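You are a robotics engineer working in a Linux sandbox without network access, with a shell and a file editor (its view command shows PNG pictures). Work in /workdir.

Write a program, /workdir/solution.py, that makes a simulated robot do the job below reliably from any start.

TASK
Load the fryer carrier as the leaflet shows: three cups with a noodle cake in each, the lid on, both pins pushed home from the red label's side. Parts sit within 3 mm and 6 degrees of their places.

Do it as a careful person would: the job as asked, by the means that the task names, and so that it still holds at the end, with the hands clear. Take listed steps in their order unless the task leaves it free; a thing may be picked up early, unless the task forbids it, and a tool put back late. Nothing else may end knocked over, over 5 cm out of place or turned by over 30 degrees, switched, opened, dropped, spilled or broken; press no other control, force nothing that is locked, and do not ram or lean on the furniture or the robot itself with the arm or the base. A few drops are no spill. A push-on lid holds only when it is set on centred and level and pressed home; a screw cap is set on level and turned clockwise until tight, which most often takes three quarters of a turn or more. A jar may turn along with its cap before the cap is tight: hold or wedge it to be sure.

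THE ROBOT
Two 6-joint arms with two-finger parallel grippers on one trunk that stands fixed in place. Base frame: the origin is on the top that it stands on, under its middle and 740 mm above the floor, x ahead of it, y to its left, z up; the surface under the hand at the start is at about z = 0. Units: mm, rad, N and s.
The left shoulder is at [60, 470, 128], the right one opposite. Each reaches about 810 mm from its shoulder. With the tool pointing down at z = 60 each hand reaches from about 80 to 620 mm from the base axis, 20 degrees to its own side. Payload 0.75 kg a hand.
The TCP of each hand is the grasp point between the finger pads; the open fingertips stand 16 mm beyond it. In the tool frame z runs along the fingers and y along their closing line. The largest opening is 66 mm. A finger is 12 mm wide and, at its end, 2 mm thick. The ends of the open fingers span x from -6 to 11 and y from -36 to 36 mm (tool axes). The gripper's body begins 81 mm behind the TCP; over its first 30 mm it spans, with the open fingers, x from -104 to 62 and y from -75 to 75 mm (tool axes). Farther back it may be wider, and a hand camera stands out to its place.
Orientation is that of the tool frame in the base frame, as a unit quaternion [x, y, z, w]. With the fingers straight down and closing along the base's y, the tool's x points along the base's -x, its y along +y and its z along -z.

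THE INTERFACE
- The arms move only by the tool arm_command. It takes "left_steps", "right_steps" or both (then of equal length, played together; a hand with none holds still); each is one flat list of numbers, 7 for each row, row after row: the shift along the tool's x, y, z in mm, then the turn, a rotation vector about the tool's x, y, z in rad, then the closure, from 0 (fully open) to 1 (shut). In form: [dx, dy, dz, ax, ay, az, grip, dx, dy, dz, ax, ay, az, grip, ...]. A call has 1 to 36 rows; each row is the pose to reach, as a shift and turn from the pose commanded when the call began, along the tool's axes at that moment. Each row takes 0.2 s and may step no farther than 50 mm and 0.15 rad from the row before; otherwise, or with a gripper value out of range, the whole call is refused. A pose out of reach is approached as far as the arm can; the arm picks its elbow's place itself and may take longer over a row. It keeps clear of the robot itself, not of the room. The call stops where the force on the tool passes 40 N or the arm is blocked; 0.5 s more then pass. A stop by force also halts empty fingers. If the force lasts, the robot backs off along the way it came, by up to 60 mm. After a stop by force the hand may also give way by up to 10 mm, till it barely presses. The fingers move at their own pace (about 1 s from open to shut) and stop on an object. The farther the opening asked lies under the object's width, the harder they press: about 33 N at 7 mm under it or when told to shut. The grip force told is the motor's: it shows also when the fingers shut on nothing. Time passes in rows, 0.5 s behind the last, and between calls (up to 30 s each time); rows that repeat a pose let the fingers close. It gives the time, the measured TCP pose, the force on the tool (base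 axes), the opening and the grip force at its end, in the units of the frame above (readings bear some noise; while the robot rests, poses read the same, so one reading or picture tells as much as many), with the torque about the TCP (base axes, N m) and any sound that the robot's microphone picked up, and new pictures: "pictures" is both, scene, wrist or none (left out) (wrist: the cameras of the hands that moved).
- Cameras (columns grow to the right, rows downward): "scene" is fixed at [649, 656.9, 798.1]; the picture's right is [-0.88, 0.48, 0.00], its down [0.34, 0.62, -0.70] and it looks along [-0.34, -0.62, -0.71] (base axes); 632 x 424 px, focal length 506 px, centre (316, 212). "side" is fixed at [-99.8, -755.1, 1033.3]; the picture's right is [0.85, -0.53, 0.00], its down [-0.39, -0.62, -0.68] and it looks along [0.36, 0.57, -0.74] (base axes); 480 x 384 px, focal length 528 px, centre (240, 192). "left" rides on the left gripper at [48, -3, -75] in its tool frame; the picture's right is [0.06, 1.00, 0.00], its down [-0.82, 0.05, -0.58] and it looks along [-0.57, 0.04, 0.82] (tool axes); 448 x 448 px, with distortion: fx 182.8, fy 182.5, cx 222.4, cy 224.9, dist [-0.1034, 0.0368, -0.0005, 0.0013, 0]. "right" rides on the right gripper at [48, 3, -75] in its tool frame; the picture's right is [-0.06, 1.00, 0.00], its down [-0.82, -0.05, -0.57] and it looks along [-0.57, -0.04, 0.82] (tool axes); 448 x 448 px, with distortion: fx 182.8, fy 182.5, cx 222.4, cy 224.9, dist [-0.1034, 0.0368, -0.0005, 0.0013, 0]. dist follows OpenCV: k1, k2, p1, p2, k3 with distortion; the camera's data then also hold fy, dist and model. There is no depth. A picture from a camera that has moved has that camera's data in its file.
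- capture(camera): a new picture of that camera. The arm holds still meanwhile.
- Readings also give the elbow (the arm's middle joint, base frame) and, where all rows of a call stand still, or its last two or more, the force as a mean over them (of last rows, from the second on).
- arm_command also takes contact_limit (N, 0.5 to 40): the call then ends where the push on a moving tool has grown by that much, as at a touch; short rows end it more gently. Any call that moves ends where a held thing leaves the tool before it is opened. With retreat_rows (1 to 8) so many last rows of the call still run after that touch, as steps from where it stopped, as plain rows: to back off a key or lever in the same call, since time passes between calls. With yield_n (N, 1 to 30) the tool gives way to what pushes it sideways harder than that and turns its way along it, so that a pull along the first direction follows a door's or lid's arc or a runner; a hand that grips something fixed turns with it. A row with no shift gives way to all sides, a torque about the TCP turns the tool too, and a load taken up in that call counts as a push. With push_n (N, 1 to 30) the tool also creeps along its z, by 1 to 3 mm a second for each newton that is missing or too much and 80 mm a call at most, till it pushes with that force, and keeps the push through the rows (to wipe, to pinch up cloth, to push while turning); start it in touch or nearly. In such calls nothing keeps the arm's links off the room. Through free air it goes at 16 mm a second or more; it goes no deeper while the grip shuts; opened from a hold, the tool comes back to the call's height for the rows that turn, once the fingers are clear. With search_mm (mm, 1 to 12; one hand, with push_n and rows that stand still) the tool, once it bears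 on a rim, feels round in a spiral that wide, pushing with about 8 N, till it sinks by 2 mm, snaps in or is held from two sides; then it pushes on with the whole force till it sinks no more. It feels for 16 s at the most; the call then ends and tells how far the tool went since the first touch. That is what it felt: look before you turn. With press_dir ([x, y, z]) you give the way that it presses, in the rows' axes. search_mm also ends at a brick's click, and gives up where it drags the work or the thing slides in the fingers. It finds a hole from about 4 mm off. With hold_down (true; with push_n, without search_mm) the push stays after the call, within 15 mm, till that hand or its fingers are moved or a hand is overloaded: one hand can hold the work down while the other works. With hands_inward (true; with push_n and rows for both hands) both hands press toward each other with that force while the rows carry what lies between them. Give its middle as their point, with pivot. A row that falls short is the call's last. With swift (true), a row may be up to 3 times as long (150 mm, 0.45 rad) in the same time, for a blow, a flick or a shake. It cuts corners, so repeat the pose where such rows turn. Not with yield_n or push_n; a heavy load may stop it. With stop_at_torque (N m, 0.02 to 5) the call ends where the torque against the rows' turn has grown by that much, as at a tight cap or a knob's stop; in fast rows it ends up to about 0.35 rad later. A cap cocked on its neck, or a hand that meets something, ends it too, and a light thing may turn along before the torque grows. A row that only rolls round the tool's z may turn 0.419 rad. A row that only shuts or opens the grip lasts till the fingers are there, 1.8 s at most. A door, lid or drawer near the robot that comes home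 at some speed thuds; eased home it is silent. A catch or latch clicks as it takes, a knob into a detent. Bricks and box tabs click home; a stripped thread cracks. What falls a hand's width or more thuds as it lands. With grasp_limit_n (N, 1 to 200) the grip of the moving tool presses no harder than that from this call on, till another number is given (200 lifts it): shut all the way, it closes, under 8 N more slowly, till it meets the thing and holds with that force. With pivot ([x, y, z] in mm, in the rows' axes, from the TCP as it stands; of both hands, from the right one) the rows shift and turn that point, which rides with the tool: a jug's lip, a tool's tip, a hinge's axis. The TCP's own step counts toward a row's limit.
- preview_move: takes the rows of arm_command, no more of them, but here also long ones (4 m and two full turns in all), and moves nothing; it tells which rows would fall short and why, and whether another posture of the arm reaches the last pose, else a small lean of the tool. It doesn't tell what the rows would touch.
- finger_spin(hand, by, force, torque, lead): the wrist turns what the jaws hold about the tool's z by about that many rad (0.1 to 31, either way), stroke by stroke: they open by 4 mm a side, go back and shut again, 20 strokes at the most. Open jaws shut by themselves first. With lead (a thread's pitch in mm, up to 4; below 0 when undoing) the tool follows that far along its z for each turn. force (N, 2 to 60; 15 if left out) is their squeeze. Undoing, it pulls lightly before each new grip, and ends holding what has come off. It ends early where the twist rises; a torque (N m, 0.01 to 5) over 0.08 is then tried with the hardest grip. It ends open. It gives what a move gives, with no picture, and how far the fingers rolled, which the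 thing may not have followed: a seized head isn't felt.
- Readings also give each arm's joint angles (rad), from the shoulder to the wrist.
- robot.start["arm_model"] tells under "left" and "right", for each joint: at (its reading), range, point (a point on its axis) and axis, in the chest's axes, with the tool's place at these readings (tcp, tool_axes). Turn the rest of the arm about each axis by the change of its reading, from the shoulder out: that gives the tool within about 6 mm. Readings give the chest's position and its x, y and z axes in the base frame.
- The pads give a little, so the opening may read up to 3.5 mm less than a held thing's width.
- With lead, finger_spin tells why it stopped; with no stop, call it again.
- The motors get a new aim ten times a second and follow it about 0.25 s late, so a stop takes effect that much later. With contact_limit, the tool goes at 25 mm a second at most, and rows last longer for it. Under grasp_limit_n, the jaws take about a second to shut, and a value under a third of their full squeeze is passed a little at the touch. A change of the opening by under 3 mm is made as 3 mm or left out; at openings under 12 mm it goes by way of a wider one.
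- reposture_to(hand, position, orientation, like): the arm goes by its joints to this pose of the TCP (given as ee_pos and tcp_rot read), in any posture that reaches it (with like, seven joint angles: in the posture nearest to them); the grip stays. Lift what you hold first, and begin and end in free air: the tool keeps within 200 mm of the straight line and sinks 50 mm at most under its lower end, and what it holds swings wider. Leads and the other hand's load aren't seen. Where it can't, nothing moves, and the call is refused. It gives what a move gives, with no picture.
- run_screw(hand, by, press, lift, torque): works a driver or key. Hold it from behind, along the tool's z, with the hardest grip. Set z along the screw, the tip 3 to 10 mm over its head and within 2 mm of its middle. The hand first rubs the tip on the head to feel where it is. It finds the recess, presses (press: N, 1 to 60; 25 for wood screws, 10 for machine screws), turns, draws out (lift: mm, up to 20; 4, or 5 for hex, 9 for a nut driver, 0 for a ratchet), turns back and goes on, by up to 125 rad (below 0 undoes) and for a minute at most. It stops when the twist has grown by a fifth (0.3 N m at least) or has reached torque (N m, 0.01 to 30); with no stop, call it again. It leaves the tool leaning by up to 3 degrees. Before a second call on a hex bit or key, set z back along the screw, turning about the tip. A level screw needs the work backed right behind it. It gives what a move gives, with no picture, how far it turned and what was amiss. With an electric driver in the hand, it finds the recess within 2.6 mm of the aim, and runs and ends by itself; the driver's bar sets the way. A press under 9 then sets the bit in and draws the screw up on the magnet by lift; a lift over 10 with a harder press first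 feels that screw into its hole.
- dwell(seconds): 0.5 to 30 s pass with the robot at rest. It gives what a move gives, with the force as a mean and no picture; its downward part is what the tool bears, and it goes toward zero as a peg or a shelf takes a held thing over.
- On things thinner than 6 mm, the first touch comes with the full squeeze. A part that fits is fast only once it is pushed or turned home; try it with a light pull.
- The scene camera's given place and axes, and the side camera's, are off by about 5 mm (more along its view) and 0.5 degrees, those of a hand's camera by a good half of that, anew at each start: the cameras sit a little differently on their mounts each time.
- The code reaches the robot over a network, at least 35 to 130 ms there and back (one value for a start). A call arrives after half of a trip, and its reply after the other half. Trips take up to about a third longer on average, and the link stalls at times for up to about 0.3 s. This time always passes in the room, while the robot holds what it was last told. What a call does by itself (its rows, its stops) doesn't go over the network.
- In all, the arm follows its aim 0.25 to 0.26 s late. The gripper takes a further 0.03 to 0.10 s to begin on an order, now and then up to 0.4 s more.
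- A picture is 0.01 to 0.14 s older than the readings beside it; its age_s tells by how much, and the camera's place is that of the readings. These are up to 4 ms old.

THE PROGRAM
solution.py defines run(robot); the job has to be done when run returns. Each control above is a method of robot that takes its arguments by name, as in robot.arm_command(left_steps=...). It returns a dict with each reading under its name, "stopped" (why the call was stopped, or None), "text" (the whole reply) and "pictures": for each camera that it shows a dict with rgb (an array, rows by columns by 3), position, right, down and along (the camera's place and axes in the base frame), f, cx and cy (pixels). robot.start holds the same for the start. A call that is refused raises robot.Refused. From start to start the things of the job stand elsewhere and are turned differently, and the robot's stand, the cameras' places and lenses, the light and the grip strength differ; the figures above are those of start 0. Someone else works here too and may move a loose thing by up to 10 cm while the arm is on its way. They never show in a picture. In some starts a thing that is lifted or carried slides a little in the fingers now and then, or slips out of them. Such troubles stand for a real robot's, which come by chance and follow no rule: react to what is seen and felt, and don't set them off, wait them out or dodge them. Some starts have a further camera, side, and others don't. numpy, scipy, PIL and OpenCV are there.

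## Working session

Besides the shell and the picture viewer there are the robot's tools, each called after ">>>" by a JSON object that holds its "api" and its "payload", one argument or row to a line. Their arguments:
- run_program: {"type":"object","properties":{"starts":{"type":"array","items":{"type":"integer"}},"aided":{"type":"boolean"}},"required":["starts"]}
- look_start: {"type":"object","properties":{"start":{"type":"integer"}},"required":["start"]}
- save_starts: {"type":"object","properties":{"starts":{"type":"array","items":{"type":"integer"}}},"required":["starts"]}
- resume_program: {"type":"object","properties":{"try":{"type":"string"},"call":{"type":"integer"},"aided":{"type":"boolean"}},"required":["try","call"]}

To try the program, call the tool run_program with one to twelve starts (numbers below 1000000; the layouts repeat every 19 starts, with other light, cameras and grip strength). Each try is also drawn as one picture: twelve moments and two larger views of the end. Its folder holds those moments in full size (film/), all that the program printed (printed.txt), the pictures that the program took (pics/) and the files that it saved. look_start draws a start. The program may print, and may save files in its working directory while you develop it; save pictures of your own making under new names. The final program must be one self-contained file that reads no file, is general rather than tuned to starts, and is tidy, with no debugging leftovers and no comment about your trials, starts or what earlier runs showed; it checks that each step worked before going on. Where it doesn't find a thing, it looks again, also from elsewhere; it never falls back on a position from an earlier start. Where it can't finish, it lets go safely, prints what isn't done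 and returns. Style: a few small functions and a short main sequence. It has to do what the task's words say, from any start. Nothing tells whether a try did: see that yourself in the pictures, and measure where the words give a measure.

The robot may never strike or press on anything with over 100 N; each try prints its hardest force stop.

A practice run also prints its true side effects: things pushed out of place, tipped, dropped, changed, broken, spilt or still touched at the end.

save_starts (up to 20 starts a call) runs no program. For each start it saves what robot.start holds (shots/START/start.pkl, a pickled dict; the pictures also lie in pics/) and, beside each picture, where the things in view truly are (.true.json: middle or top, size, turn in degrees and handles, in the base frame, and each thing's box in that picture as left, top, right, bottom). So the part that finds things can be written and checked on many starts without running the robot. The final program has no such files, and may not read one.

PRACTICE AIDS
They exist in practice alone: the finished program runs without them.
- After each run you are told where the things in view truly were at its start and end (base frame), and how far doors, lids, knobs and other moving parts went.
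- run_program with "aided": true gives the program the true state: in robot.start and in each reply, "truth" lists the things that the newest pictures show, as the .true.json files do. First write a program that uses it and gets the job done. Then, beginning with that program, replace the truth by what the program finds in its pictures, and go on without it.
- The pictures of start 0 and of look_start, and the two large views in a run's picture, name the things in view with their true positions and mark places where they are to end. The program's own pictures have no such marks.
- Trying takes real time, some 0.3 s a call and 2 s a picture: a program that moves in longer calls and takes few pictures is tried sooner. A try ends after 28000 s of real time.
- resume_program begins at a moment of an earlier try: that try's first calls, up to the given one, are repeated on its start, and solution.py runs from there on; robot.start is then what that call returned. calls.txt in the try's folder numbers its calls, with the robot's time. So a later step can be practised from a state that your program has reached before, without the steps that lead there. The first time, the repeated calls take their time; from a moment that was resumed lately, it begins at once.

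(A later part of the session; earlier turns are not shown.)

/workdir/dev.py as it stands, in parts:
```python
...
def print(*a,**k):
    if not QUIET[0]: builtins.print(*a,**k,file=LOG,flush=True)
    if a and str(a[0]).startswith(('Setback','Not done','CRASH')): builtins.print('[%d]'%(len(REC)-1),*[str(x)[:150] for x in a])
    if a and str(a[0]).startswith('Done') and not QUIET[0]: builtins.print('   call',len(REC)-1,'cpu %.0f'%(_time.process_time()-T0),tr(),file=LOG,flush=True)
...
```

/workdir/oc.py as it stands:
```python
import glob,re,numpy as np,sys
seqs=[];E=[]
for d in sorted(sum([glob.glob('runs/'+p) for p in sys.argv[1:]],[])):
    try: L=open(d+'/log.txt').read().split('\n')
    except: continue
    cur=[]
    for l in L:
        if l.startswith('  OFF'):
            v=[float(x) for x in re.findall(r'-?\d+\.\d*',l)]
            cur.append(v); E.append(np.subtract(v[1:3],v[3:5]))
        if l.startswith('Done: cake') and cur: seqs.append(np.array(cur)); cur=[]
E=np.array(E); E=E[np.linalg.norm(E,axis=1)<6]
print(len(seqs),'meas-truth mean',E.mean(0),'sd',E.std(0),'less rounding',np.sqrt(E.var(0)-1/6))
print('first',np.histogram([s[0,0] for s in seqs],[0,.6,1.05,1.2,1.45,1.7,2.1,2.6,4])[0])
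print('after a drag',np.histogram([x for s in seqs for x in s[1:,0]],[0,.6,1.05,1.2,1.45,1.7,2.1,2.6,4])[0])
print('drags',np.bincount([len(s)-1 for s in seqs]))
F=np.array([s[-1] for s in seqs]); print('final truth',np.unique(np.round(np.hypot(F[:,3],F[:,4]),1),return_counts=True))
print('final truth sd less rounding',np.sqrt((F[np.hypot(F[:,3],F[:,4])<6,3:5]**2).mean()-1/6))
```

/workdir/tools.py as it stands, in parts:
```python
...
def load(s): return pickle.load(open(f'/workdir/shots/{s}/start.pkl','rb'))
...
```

>>> {"api": "run_program", "payload": {
  "starts": [228,229,231,232,233,235,236,237,238,239],
  "aided": true
}}

```text
start 228: the program ran to its end; ended at 863 s after 489 calls; force stops 0; side effects: none; picture: runs/082_start228/film.png
truly, at the start (base frame, mm): fryer carrier middle [364.0, 50.0, 43.0], turned -90.0 degrees; perforated steel cup middle [294.0, 276.0, 23.0], turned -109.0 degrees; small noodle cake middle [247.0, -193.0, 22.0], turned -97.0 degrees; perforated steel cup middle [254.0, 415.0, 23.0], turned -97.0 degrees; small noodle cake middle [302.0, -275.0, 22.0], turned -57.0 degrees; perforated steel cup middle [194.0, 26.0, 23.0], turned -5.0 degrees; small noodle cake middle [376.0, -208.0, 22.0], turned -17.0 degrees; carrier lid middle [541.0, 280.0, 16.0], turned 165.0 degrees; brass locking pin middle [188.0, 247.0, 9.0], turned -64.0 degrees; brass locking pin middle [169.0, 172.0, 9.0], turned 120.0 degrees; white cake dish middle [307.0, -237.0, 8.0], turned -97.0 degrees; leaflet middle [610.0, -162.0, 133.0], turned -87.0 degrees
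truly, at the end (base frame, mm): fryer carrier middle [361.0, 50.0, 43.0], turned -90.0 degrees; perforated steel cup middle [288.0, 118.0, 31.0], turned -169.0 degrees; small noodle cake middle [287.0, 118.0, 30.0], turned 40.0 degrees; perforated steel cup middle [286.0, 50.0, 31.0], turned -157.0 degrees; small noodle cake middle [286.0, -18.0, 30.0], turned -81.0 degrees; perforated steel cup middle [286.0, -17.0, 31.0], turned 99.0 degrees; small noodle cake middle [286.0, 51.0, 30.0], turned -17.0 degrees; carrier lid middle [287.0, 49.0, 70.0], turned 90.0 degrees; brass locking pin middle [284.0, -62.0, 67.0], turned -90.0 degrees; brass locking pin middle [283.0, 162.0, 67.0], turned -90.0 degrees; white cake dish middle [307.0, -237.0, 8.0], turned -97.0 degrees; leaflet middle [610.0, -162.0, 133.0], turned -87.0 degrees
[209] Setback: the cake is not where it was

start 229: the program ran to its end; ended at 764 s after 445 calls; force stops 0; side effects: none; picture: runs/082_start229/film.png
truly, at the start (base frame, mm): fryer carrier middle [401.0, 121.0, 43.0], turned -95.0 degrees; perforated steel cup middle [207.0, 345.0, 23.0], turned 79.0 degrees; small noodle cake middle [256.0, -163.0, 22.0], turned -76.0 degrees; perforated steel cup middle [216.0, 189.0, 23.0], turned 138.0 degrees; small noodle cake middle [337.0, -220.0, 22.0], turned -36.0 degrees; perforated steel cup middle [254.0, 454.0, 23.0], turned 18.0 degrees; small noodle cake middle [382.0, -132.0, 22.0], turned 4.0 degrees; carrier lid middle [522.0, 368.0, 16.0], turned -171.0 degrees; brass locking pin middle [78.0, 284.0, 9.0], turned 172.0 degrees; brass locking pin middle [78.0, 124.0, 9.0], turned 170.0 degrees; white cake dish middle [328.0, -183.0, 8.0],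 turned -76.0 degrees; leaflet middle [663.0, -164.0, 133.0], turned -86.0 degrees
truly, at the end (base frame, mm): fryer carrier middle [395.0, 122.0, 43.0], turned -95.0 degrees; perforated steel cup middle [314.0, 62.0, 31.0], turned 47.0 degrees; small noodle cake middle [326.0, 197.0, 30.0], turned -95.0 degrees; perforated steel cup middle [326.0, 197.0, 31.0], turned 72.0 degrees; small noodle cake middle [320.0, 130.0, 30.0], turned -101.0 degrees; perforated steel cup middle [320.0, 129.0, 31.0], turned 1.0 degrees; small noodle cake middle [313.0, 61.0, 30.0], turned -1.0 degrees; carrier lid middle [321.0, 128.0, 70.0], turned 85.0 degrees; brass locking pin middle [327.0, 241.0, 67.0], turned -96.0 degrees; brass locking pin middle [307.0, 18.0, 67.0], turned -95.0 degrees; white cake dish middle [328.0, -183.0, 8.0], turned -76.0 degrees

start 231: the program ran to its end; ended at 780 s after 457 calls; force stops 0; side effects: none; picture: runs/082_start231/film.png
truly, at the start (base frame, mm): fryer carrier middle [429.0, 16.0, 43.0], turned -92.0 degrees; perforated steel cup middle [254.0, 18.0, 23.0], turned -108.0 degrees; small noodle cake middle [327.0, -252.0, 22.0], turned -105.0 degrees; perforated steel cup middle [400.0, 342.0, 23.0], turned 8.0 degrees; small noodle cake middle [371.0, -341.0, 22.0], turned -65.0 degrees; perforated steel cup middle [403.0, 257.0, 23.0], turned -117.0 degrees; small noodle cake middle [453.0, -285.0, 22.0], turned -25.0 degrees; carrier lid middle [583.0, 311.0, 16.0], turned 42.0 degrees; brass locking pin middle [145.0, 256.0, 9.0], turned 19.0 degrees; brass locking pin middle [244.0, -80.0, 9.0], turned -29.0 degrees; white cake dish middle [380.0, -304.0, 8.0], turned -105.0 degrees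; leaflet middle [684.0, -212.0, 133.0], turned -89.0 degrees
truly, at the end (base frame, mm): fryer carrier middle [427.0, 15.0, 43.0], turned -93.0 degrees; perforated steel cup middle [348.0, -48.0, 31.0], turned -80.0 degrees; small noodle cake middle [348.0, -47.0, 30.0], turned -75.0 degrees; perforated steel cup middle [352.0, 19.0, 31.0], turned 31.0 degrees; small noodle cake middle [354.0, 88.0, 30.0], turned -123.0 degrees; perforated steel cup middle [356.0, 86.0, 31.0], turned -162.0 degrees; small noodle cake middle [352.0, 19.0, 30.0], turned 3.0 degrees; carrier lid middle [353.0, 18.0, 70.0], turned -93.0 degrees; brass locking pin middle [355.0, 131.0, 67.0], turned -93.0 degrees; brass locking pin middle [343.0, -93.0, 67.0], turned -93.0 degrees; white cake dish middle [380.0, -304.0, 8.0], turned -105.0 degrees

start 232: the program ran to its end; ended at 1028 s after 593 calls; force stops 0; side effects: none; picture: runs/082_start232/film.png
truly, at the start (base frame, mm): fryer carrier middle [343.0, 47.0, 43.0], turned -90.0 degrees; perforated steel cup middle [158.0, 66.0, 23.0], turned 130.0 degrees; small noodle cake middle [226.0, -187.0, 22.0], turned -81.0 degrees; perforated steel cup middle [206.0, 366.0, 23.0], turned -19.0 degrees; small noodle cake middle [303.0, -251.0, 22.0], turned -41.0 degrees; perforated steel cup middle [88.0, 217.0, 23.0], turned -179.0 degrees; small noodle cake middle [355.0, -167.0, 22.0], turned -1.0 degrees; carrier lid middle [469.0, 435.0, 16.0], turned -35.0 degrees; brass locking pin middle [386.0, 241.0, 9.0], turned -89.0 degrees; brass locking pin middle [171.0, 254.0, 9.0], turned -170.0 degrees; white cake dish middle [297.0, -214.0, 8.0], turned -81.0 degrees; leaflet middle [597.0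, -241.0, 133.0], turned -83.0 degrees
truly, at the end (base frame, mm): fryer carrier middle [339.0, 47.0, 43.0], turned -90.0 degrees; perforated steel cup middle [264.0, -20.0, 31.0], turned 115.0 degrees; small noodle cake middle [265.0, -21.0, 30.0], turned -96.0 degrees; perforated steel cup middle [265.0, 116.0, 31.0], turned -80.0 degrees; small noodle cake middle [264.0, 115.0, 30.0], turned 82.0 degrees; perforated steel cup middle [265.0, 47.0, 31.0], turned 153.0 degrees; small noodle cake middle [263.0, 47.0, 30.0], turned -3.0 degrees; carrier lid middle [264.0, 47.0, 70.0], turned -90.0 degrees; brass locking pin middle [261.0, -65.0, 67.0], turned -90.0 degrees; brass locking pin middle [262.0, 160.0, 67.0], turned -90.0 degrees; white cake dish middle [297.0, -214.0, 8.0], turned -81.0 degrees; leaflet middle [597.0, -241.0, 133.0], turned -83.0 degrees
[65] Setback: the cup is not where it was
[300] Setback: the carrier is not where it was
[344] Setback: the carrier is not where it was

start 233: the program ran to its end; ended at 830 s after 484 calls; force stops 0; side effects: none; picture: runs/082_start233/film.png
truly, at the start (base frame, mm): fryer carrier middle [428.0, 1.0, 43.0], turned -87.0 degrees; perforated steel cup middle [114.0, 87.0, 23.0], turned -75.0 degrees; small noodle cake middle [343.0, -267.0, 22.0], turned -91.0 degrees; perforated steel cup middle [206.0, 16.0, 23.0], turned -152.0 degrees; small noodle cake middle [407.0, -342.0, 22.0], turned -51.0 degrees; perforated steel cup middle [475.0, 232.0, 23.0], turned 89.0 degrees; small noodle cake middle [473.0, -268.0, 22.0], turned -11.0 degrees; carrier lid middle [589.0, 323.0, 16.0], turned -90.0 degrees; brass locking pin middle [230.0, 371.0, 9.0], turned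 -162.0 degrees; brass locking pin middle [288.0, 247.0, 9.0], turned -36.0 degrees; white cake dish middle [407.0, -304.0, 8.0], turned -91.0 degrees; leaflet middle [675.0, -181.0, 133.0], turned -89.0 degrees
truly, at the end (base frame, mm): fryer carrier middle [422.0, 1.0, 43.0], turned -87.0 degrees; perforated steel cup middle [343.0, 66.0, 31.0], turned -27.0 degrees; small noodle cake middle [346.0, -1.0, 30.0], turned -73.0 degrees; perforated steel cup middle [350.0, -71.0, 31.0], turned -86.0 degrees; small noodle cake middle [350.0, -72.0, 30.0], turned 38.0 degrees; perforated steel cup middle [347.0, -2.0, 31.0], turned 79.0 degrees; small noodle cake middle [343.0, 66.0, 30.0], turned 1.0 degrees; carrier lid middle [347.0, -3.0, 70.0], turned -87.0 degrees; brass locking pin middle [339.0, 110.0, 67.0], turned -88.0 degrees; brass locking pin middle [350.0, -114.0, 67.0], turned -87.0 degrees; white cake dish middle [407.0, -304.0, 8.0], turned -91.0 degrees
[120] Setback: the cup needs another grasp

start 235: the program ran to its end; ended at 902 s after 489 calls; force stops 0; side effects: none; picture: runs/082_start235/film.png
truly, at the start (base frame, mm): fryer carrier middle [398.0, 87.0, 43.0], turned -91.0 degrees; perforated steel cup middle [206.0, 337.0, 23.0], turned 31.0 degrees; small noodle cake middle [182.0, -169.0, 22.0], turned -76.0 degrees; perforated steel cup middle [168.0, 91.0, 23.0], turned -142.0 degrees; small noodle cake middle [263.0, -226.0, 22.0], turned -36.0 degrees; perforated steel cup middle [406.0, 289.0, 23.0], turned 12.0 degrees; small noodle cake middle [308.0, -138.0, 22.0], turned 4.0 degrees; carrier lid middle [633.0, 316.0, 16.0], turned 82.0 degrees; brass locking pin middle [236.0, 240.0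, 9.0], turned -14.0 degrees; brass locking pin middle [130.0, 197.0, 9.0], turned -168.0 degrees; white cake dish middle [254.0, -189.0, 8.0], turned -76.0 degrees; leaflet middle [664.0, -102.0, 133.0], turned -95.0 degrees
truly, at the end (base frame, mm): fryer carrier middle [391.0, 87.0, 43.0], turned -91.0 degrees; perforated steel cup middle [317.0, 88.0, 31.0], turned 45.0 degrees; small noodle cake middle [316.0, 89.0, 30.0], turned 45.0 degrees; perforated steel cup middle [315.0, 21.0, 31.0], turned -114.0 degrees; small noodle cake middle [317.0, 157.0, 30.0], turned 30.0 degrees; perforated steel cup middle [319.0, 157.0, 31.0], turned -22.0 degrees; small noodle cake middle [315.0, 20.0, 30.0], turned 17.0 degrees; carrier lid middle [316.0, 88.0, 70.0], turned 88.0 degrees; brass locking pin middle [317.0, 201.0, 67.0], turned -92.0 degrees; brass locking pin middle [311.0, -23.0, 67.0], turned -91.0 degrees; white cake dish middle [254.0, -189.0, 8.0], turned -76.0 degrees

start 236: the program ran to its end; ended at 887 s after 505 calls; force stops 0; side effects: none; picture: runs/082_start236/film.png
truly, at the start (base frame, mm): fryer carrier middle [424.0, 12.0, 43.0], turned -92.0 degrees; perforated steel cup middle [211.0, 58.0, 23.0], turned 174.0 degrees; small noodle cake middle [341.0, -218.0, 22.0], turned -100.0 degrees; perforated steel cup middle [184.0, 246.0, 23.0], turned 65.0 degrees; small noodle cake middle [393.0, -302.0, 22.0], turned -60.0 degrees; perforated steel cup middle [621.0, 316.0, 23.0], turned 117.0 degrees; small noodle cake middle [470.0, -239.0, 22.0], turned -20.0 degrees; carrier lid middle [277.0, 364.0, 16.0], turned -178.0 degrees; brass locking pin middle [173.0, -47.0, 9.0], turned 84.0 degrees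; brass locking pin middle [262.0, -33.0, 9.0], turned 17.0 degrees; white cake dish middle [399.0, -265.0, 8.0], turned -100.0 degrees; leaflet middle [675.0, -262.0, 133.0], turned -93.0 degrees
truly, at the end (base frame, mm): fryer carrier middle [418.0, 12.0, 43.0], turned -92.0 degrees; perforated steel cup middle [347.0, 84.0, 31.0], turned 172.0 degrees; small noodle cake middle [347.0, 84.0, 30.0], turned 173.0 degrees; perforated steel cup middle [344.0, 15.0, 31.0], turned 78.0 degrees; small noodle cake middle [339.0, -52.0, 30.0], turned 29.0 degrees; perforated steel cup middle [340.0, -52.0, 31.0], turned 73.0 degrees; small noodle cake middle [344.0, 15.0, 30.0], turned 38.0 degrees; carrier lid middle [344.0, 16.0, 70.0], turned 87.0 degrees; brass locking pin middle [336.0, -97.0, 67.0], turned -92.0 degrees; brass locking pin middle [345.0, 128.0, 67.0], turned -92.0 degrees; white cake dish middle [399.0, -265.0, 8.0], turned -100.0 degrees; leaflet middle [675.0, -262.0, 133.0], turned -93.0 degrees
[71] Setback: the right arm stopped in row 6 (right hand): the held thing left the tool; the commanded pose is now the measured one

start 237: the program ran to its end; ended at 957 s after 537 calls; force stops 0; side effects: none; picture: runs/082_start237/film.png
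truly, at the start (base frame, mm): fryer carrier middle [401.0, 123.0, 43.0], turned -84.0 degrees; perforated steel cup middle [225.0, 407.0, 23.0], turned 153.0 degrees; small noodle cake middle [185.0, -110.0, 22.0], turned -110.0 degrees; perforated steel cup middle [187.0, 296.0, 23.0], turned -91.0 degrees; small noodle cake middle [220.0, -203.0, 22.0], turned -70.0 degrees; perforated steel cup middle [360.0, 494.0, 23.0], turned 154.0 degrees; small noodle cake middle [307.0, -156.0, 22.0], turned -30.0 degrees; carrier lid middle [549.0, 435.0, 16.0], turned 14.0 degrees; brass locking pin middle [431.0, 308.0, 9.0], turned 72.0 degrees; brass locking pin middle [157.0, 205.0, 9.0], turned -57.0 degrees; white cake dish middle [233.0, -168.0, 8.0], turned -110.0 degrees; leaflet middle [664.0, -46.0, 133.0], turned -88.0 degrees
truly, at the end (base frame, mm): fryer carrier middle [399.0, 123.0, 43.0], turned -84.0 degrees; perforated steel cup middle [318.0, 183.0, 31.0], turned 105.0 degrees; small noodle cake middle [333.0, 47.0, 30.0], turned -82.0 degrees; perforated steel cup middle [325.0, 115.0, 31.0], turned -55.0 degrees; small noodle cake middle [318.0, 184.0, 30.0], turned 60.0 degrees; perforated steel cup middle [332.0, 47.0, 31.0], turned 103.0 degrees; small noodle cake middle [326.0, 115.0, 30.0], turned -101.0 degrees; carrier lid middle [326.0, 115.0, 70.0], turned -84.0 degrees; brass locking pin middle [334.0, 4.0, 67.0], turned -84.0 degrees; brass locking pin middle [310.0, 227.0, 67.0], turned -84.0 degrees; white cake dish middle [233.0, -168.0, 8.0], turned -110.0 degrees
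[269] Setback: the cake needs another grasp

start 238: the program ran to its end; ended at 853 s after 491 calls; force stops 0; side effects: none; picture: runs/082_start238/film.png
truly, at the start (base frame, mm): fryer carrier middle [350.0, 48.0, 43.0], turned -88.0 degrees; perforated steel cup middle [425.0, 314.0, 23.0], turned -74.0 degrees; small noodle cake middle [246.0, -173.0, 22.0], turned -97.0 degrees; perforated steel cup middle [539.0, 281.0, 23.0], turned 0.0 degrees; small noodle cake middle [302.0, -255.0, 22.0], turned -57.0 degrees; perforated steel cup middle [331.0, 247.0, 23.0], turned -12.0 degrees; small noodle cake middle [375.0, -189.0, 22.0], turned -17.0 degrees; carrier lid middle [242.0, 452.0, 16.0], turned 47.0 degrees; brass locking pin middle [195.0, 228.0, 9.0], turned 100.0 degrees; brass locking pin middle [171.0, 84.0, 9.0], turned 137.0 degrees; white cake dish middle [306.0, -218.0, 8.0], turned -97.0 degrees; leaflet middle [598.0, -235.0, 133.0], turned -87.0 degrees
truly, at the end (base frame, mm): fryer carrier middle [344.0, 48.0, 43.0], turned -88.0 degrees; perforated steel cup middle [270.0, 45.0, 31.0], turned -117.0 degrees; small noodle cake middle [272.0, -23.0, 30.0], turned -90.0 degrees; perforated steel cup middle [273.0, -23.0, 31.0], turned -44.0 degrees; small noodle cake middle [267.0, 113.0, 30.0], turned 81.0 degrees; perforated steel cup middle [267.0, 113.0, 31.0], turned 2.0 degrees; small noodle cake middle [270.0, 46.0, 30.0], turned -4.0 degrees; carrier lid middle [270.0, 44.0, 70.0], turned 92.0 degrees; brass locking pin middle [262.0, 157.0, 67.0], turned -88.0 degrees; brass locking pin middle [271.0, -67.0, 67.0], turned -88.0 degrees; white cake dish middle [306.0, -218.0, 8.0], turned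 -97.0 degrees; leaflet middle [598.0, -235.0, 133.0], turned -87.0 degrees
[249] Setback: the right arm stopped in row 6 (right hand): the held thing left the tool; the commanded pose is now the measured one

start 239: the program ran to its end; ended at 826 s after 461 calls; force stops 0; side effects: none; picture: runs/082_start239/film.png
truly, at the start (base frame, mm): fryer carrier middle [357.0, 69.0, 43.0], turned -99.0 degrees; perforated steel cup middle [168.0, 162.0, 23.0], turned -121.0 degrees; small noodle cake middle [241.0, -219.0, 22.0], turned -93.0 degrees; perforated steel cup middle [165.0, 331.0, 23.0], turned 6.0 degrees; small noodle cake middle [303.0, -297.0, 22.0], turned -53.0 degrees; perforated steel cup middle [267.0, 291.0, 23.0], turned -75.0 degrees; small noodle cake middle [371.0, -225.0, 22.0], turned -13.0 degrees; carrier lid middle [501.0, 278.0, 16.0], turned -3.0 degrees; brass locking pin middle [41.0, 182.0, 9.0], turned -148.0 degrees; brass locking pin middle [163.0, 19.0, 9.0], turned -37.0 degrees; white cake dish middle [304.0, -259.0, 8.0], turned -93.0 degrees; leaflet middle [621.0, -193.0, 133.0], turned -91.0 degrees
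truly, at the end (base frame, mm): fryer carrier middle [352.0, 70.0, 43.0], turned -99.0 degrees; perforated steel cup middle [269.0, 14.0, 31.0], turned -171.0 degrees; small noodle cake middle [280.0, 83.0, 30.0], turned -114.0 degrees; perforated steel cup middle [289.0, 149.0, 31.0], turned -148.0 degrees; small noodle cake middle [289.0, 149.0, 30.0], turned -83.0 degrees; perforated steel cup middle [278.0, 81.0, 31.0], turned -146.0 degrees; small noodle cake middle [269.0, 15.0, 30.0], turned 31.0 degrees; carrier lid middle [279.0, 81.0, 70.0], turned -99.0 degrees; brass locking pin middle [292.0, 193.0, 67.0], turned -99.0 degrees; brass locking pin middle [259.0, -29.0, 67.0], turned -99.0 degrees; white cake dish middle [304.0, -259.0, 8.0], turned -93.0 degrees; leaflet middle [621.0, -193.0, 133.0], turned -91.0 degrees
```

```bash
cd /workdir && python3 cs2.py '082*' && python3 - <<'EOF'
import pickle
for r in pickle.load(open('cs2.pkl','rb')):
    if r[2]=='cake': print(r[0][9:],r[1],r[3][0],r[4],r[5],r[6],r[7],r[8],r[9][:30])
EOF
python3 oc.py '082*'; python3 oc.py '06[34]*'; grep -h "held thing" runs/082*/log.txt | cut -c1-120
```

```text
cup 31 left 1 slipped 0
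cake 32 left 1 slipped 0
lid 11 left 0 slipped 0
pin 27 left 0 slipped 0
082_start238 248 right 0.62 43.3 0.8 [43.3, None, 43.3] [1.0, None, 1.0] the right arm stopped in row 6 (right hand): 
[41.5 42.  43.  43.3 43.4] [0.3 0.6 1.  1.7 2.1] [0.4 0.6 1.  1.7 1.8]
(array(['0.05', '0.25', '0.45', '0.62'], dtype='<U4'), array([10,  7,  5,  9]))
228 149 r 0.05 43.3 0.6 [43.3, 43.3, 43.3] [0.6, 1.0, 1.0] ok
228 189 r 0.25 42.9 1.0 [42.9, 42.9, 42.9] [1.1, 1.1, 0.3] ok
228 260 r 0.62 43.3 0.9 [43.3, 43.3, 43.3] [0.2, 0.6, 0.7] ok
229 150 r 0.45 42.6 1.0 [42.6, 42.6, 42.6] [1.0, 1.1, 0.4] ok
229 179 r 0.62 42.9 0.9 [42.9, 42.9, 42.9] [0.8, 0.7, 1.1] ok
229 224 l 0.62 43.0 0.7 [43.0, 43.0, 43.0] [0.3, 0.8, 1.4] ok
231 150 r 0.05 42.1 1.3 [42.1, 42.1, 42.1] [1.6, 1.3, 1.4] ok
231 192 r 0.25 42.1 1.5 [42.1, 42.1, 42.1] [1.6, 1.3, 1.2] ok
231 219 r 0.62 42.1 1.7 [42.1, 42.1, 42.1] [1.4, 1.3, 0.7] ok
232 161 r 0.05 43.3 1.0 [43.3, 43.3, 43.3] [0.9, 1.1, 0.8] ok
232 192 r 0.25 43.3 0.6 [43.3, 43.3, 43.3] [1.1, 0.9, 0.6] ok
232 238 r 0.62 43.3 0.8 [43.3, 43.3, 43.3] [0.4, 0.8, 1.0] ok
233 163 r 0.05 42.4 1.7 [42.4, 42.4, 42.4] [0.8, 1.8, 2.0] ok
233 192 r 0.25 42.1 1.4 [42.4, 42.1, 42.4] [1.2, 1.5, 1.7] ok
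233 233 r 0.45 42.4 1.5 [42.4, 42.4, 42.4] [2.0, 0.9, 1.4] ok
235 157 r 0.25 43.3 0.6 [43.3, 43.3, 43.3] [1.0, 0.8, 0.3] ok
235 199 r 0.62 43.3 0.6 [43.3, 43.3, 43.3] [0.7, 0.9, 0.9] ok
235 239 r 0.05 43.3 1.1 [43.3, 43.3, 43.3] [0.7, 0.4, 1.4] ok
235 260 l 0.05 43.3 1.0 [43.3, 43.3, 43.3] [0.5, 0.7, 0.9] ok
236 182 r 0.05 42.0 0.8 [42.0, 42.0, 42.0] [1.1, 1.1, 1.5] ok
236 242 r 0.45 42.0 1.1 [42.0, 42.0, 42.0] [1.1, 1.1, 0.7] ok
236 288 r 0.62 42.0 1.5 [42.0, 42.0, 42.0] [1.5, 1.7, 0.8] ok
237 156 l 0.45 43.2 1.0 [43.2, 43.2, 43.2] [0.2, 0.8, 0.8] ok
237 232 r 0.62 43.2 0.5 [43.2, 43.2, 43.2] [1.0, 0.6, 0.6] ok
237 282 r 0.05 43.4 0.8 [43.4, 43.4, 43.4] [0.6, 1.0, 0.5] ok
237 305 l 0.05 43.2 0.3 [43.2, 43.2, 43.2] [0.7, 1.3, 1.4] ok
238 158 r 0.05 43.3 0.8 [43.3, 43.3, 43.3] [1.1, 0.6, 0.8] ok
238 200 r 0.25 42.9 1.1 [42.9, 42.9, 42.9] [1.3, 1.5, 1.2] ok
238 248 r 0.62 43.3 0.8 [43.3, None, 43.3] [1.0, None, 1.0] the right arm stopped in row 6
239 155 r 0.25 41.5 2.1 [41.5, 41.5, 41.5] [1.8, 1.8, 2.3] ok
239 198 r 0.45 43.2 1.4 [43.2, 43.2, 43.2] [0.7, 0.8, 1.1] ok
239 258 r 0.62 42.0 2.0 [41.8, 41.8, 41.8] [2.2, 1.8, 1.5] ok
30 meas-truth mean [0.15660377 0.05660377] sd [0.59605921 0.50675044] less rounding [0.43430394 0.3002155 ]
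first [ 2  4  3  2  5  4 10  0]
after a drag [9 6 2 3 2 1 0 0]
drags [ 9 19  2]
final truth (array([0. , 1. , 1.4, 2. , 2.2]), array([ 5, 13,  9,  1,  2]))
final truth sd less rounding 0.7637626158259734
60 meas-truth mean [0.02689076 0.06470588] sd [0.5922039 0.5657728] less rounding [0.42899743 0.39170422]
first [ 3  8  4  2  7 12 23  1]
after a drag [14 15 11  2 11  3  2  1]
drags [15 31 14]
final truth (array([0. , 1. , 1.4, 2. , 2.2]), array([ 9, 32, 12,  3,  4]))
final truth sd less rounding 0.752772652709081
   [187] ['stopped in row 4 (right hand): the held thing left the tool; the commanded pose is now the measured one']
   [148] ['stopped in row 3 (right hand): the held thing left the tool; the commanded pose is now the measured one']
   [177] ['stopped in row 4 (right hand): the held thing left the tool; the commanded pose is now the measured one']
   [222] ['stopped in row 4 (left hand): the held thing left the tool; the commanded pose is now the measured one']
   [148] ['stopped in row 4 (right hand): the held thing left the tool; the commanded pose is now the measured one']
   [190] ['stopped in row 2 (right hand): the held thing left the tool; the commanded pose is now the measured one']
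   [217] ['stopped in row 3 (right hand): the held thing left the tool; the commanded pose is now the measured one']
   [161] ['stopped in row 2 (right hand): the held thing left the tool; the commanded pose is now the measured one']
   [190] ['stopped in row 2 (right hand): the held thing left the tool; the commanded pose is now the measured one']
   [231] ['stopped in row 2 (right hand): the held thing left the tool; the commanded pose is now the measured one']
   [71] ['stopped in row 6 (right hand): the held thing left the tool; the commanded pose is now the measured one']
Setback: the right arm stopped in row 6 (right hand): the held thing left the tool; the commanded pose is now the measur
   [240] ['stopped in row 3 (right hand): the held thing left the tool; the commanded pose is now the measured one']
   [286] ['stopped in row 2 (right hand): the held thing left the tool; the commanded pose is now the measured one']
   [201] ['stopped in row 4 (left hand): the held thing left the tool; the commanded pose is now the measured one']
   [303] ['stopped in row 4 (left hand): the held thing left the tool; the commanded pose is now the measured one']
   [198] ['stopped in row 4 (right hand): the held thing left the tool; the commanded pose is now the measured one']
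   [249] ['stopped in row 6 (right hand): the held thing left the tool; the commanded pose is now the measured one']
Setback: the right arm stopped in row 6 (right hand): the held thing left the tool; the commanded pose is now the measur
   [153] ['stopped in row 4 (right hand): the held thing left the tool; the commanded pose is now the measured one']
   [196] ['stopped in row 2 (right hand): the held thing left the tool; the commanded pose is now the measured one']
   [256] ['stopped in row 4 (right hand): the held thing left the tool; the commanded pose is now the measured one']
```

```bash
cd /workdir && cat lg.sh; ./lg.sh 082_start238 246 256 | cut -c1-170 | head -30; echo; ./lg.sh 082_start232 294 350 | cut -c1-170 | head -90
```

```text
#!/bin/bash
# lg.sh RUN FROM TO : log lines between two call numbers
awk -v a=$2 -v b=$3 '{ if (match($0,/\[[0-9]+\]/)) c=substr($0,RSTART+1,RLENGTH-2)+0; if (c>=a && c<=b) print }' runs/$1/log.txt | cut -c1-${4:-200}
  lower [246] True 2 [-0.1 -1.1 -0.3] [-0.2  0.   0.2] [1.0, 2.8, 4.3]
  settle True 0 [-0.1 -1.1 -0.3] [-0.2  0.   0.2]
  fit 146 [248] meas cake 0.78 len 221 moved [0.2 0.6 1.6] [-1.5 -1.2 -0. ] at [ 297.8 -258.3    5.6]
  fit 147 [248] meas cake 0.78 len 227 moved [ 1.5 -0.7  0.8] [-4.2 -4.1  0. ] at [ 299.1 -259.6    4.8]
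  yellow 1 1.00
  load [248] cake ref [-0.7  0.1 -0.1] [-0.1 -0.1  0.1]
   [249] ['stopped in row 6 (right hand): the held thing left the tool; the commanded pose is now the measured one']
Setback: the right arm stopped in row 6 (right hand): the held thing left the tool; the commanded pose is now the measured one
  yellow 1 1.00
  yellow 1 0.99
  fit 148 [256] meas cake 0.76 len 220 moved [-0.6 -0.3  0.9] [ 2.1 -0.1  0. ] at [275.1 111.4 134. ]
  fit 149 [256] meas cake 0.76 len 225 moved [-0.6  1.9 -0. ] [7.1 0.2 0.1] at [275.1 113.6 133.1]
  yellow 1 0.99
  load [256] cake  [-0.3  0.1 -0.4] [-0.1 -0.1  0.1]
  fit 150 [256] obse carrier 0.74 len 359 moved [-0.5 -1.2 -0.8] [-0.1  0.1 -0.2] at [274.8  40.8  -0.8]

  lower [294] True 2 [ 0.2 -0.6  0.6] [-0.1  0.1  0.2] [1.5, -0.7, 5.1]
  settle True 0 [ 0.2 -0.6  0.6] [-0.1  0.1  0.2]
  fingers [295] left 0 15.6 33.3
  fit 168 [296] meas lid 0.72 len 997 moved [ 0.2 -0.  -0.8] [ 0.   0.  -0.4] at [472.4 436.1  -0.8]
  fit 169 [296] meas lid 0.74 len 979 moved [ 1.6 -1.  -1.2] [ 0.2  0.4 -0.4] at [473.8 435.1  -1.2]
  load [296] lid ref [-0.1  0.   0.7] [0.  0.  0.4]
  fit 170 [300] meas lid 0.72 len 988 moved [ 0.1 -0.2  0. ] [-0.4 -0.2  0.1] at [203.4  48.8 136.4]
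  fit 171 [300] meas lid 0.72 len 988 moved [ 0.1 -0.2  0. ] [-0.4 -0.2  0.1] at [203.4  48.8 136.4]
  load [300] lid  [-0.  0. -0.] [-0.2 -0.4 -0.1]
  fit 172 [300] obse carrier 0.48 len 714 moved [ 0.7 -0.7  0.4] [-0.1  0.1 -0.1] at [272.9  46.7   0.4]
  fit 173 [300] obse carrier 0.48 len 714 moved [ 0.7 -0.7  0.4] [-0.1  0.1 -0.1] at [272.9  46.7   0.4]
Setback: the carrier is not where it was
  fit 174 [317] obse carrier 0.36 len 1006 moved [-3.9 -4.5  0.5] [-0.1  0.  -0.5] at [272.8  47.    0.5]
  fit 175 [319] obse carrier 0.74 len 966 moved [-3.8 -3.9 -0.6] [ 0.1 -0.2 -0.4] at [272.9  47.6  -0.6]
  fit 176 [315] obse carrier 0.52 len 960 moved [ 1.5 -0.   0.2] [-0.1 -0.   0. ] at [274.1  47.4   0.2]
  fit 177 [334] obse carrier 0.74 len 793 moved [-0.4 -0.2  1.3] [ 0.1  0.  -0.3] at [273.1  47.1   1.3]
  fit 178 [328] obse carrier 0.73 len 532 moved [0.1 0.9 0.7] [ 0.1  0.  -0.2] at [272.7  47.9   0.7]
  fit 179 [332] obse carrier 0.74 len 660 moved [-0.2  0.5  0.1] [ 0.  -0.  -0.1] at [272.2  47.5   0.1]
CONFIRM [341] carrier True sure [276.7  51.5] [272.2  47. ] -0 err 3.7 -0 tilt 0.0
  fit 180 [344] meas lid 0.70 len 993 moved [ 0.  0. -3.] [ 0.1 -0.2  0.1] at [202.9  45.8 134.5]
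  fit 181 [344] meas lid 0.70 len 993 moved [ 0.  0. -3.] [ 0.1 -0.2  0.1] at [202.9  45.8 134.5]
  load [344] lid  [0.1 0.  2.9] [ 0.2 -0.1 -0.1]
  fit 182 [344] obse carrier 0.42 len 689 moved [ 1.8  0.4 -1.1] [ 0.1  0.4 -0.1] at [274.   47.4  -1.1]
  fit 183 [344] obse carrier 0.42 len 685 moved [ 1.9  0.4 -1.2] [ 0.1  0.4 -0.1] at [274.1  47.4  -1.2]
Setback: the carrier is not where it was
```

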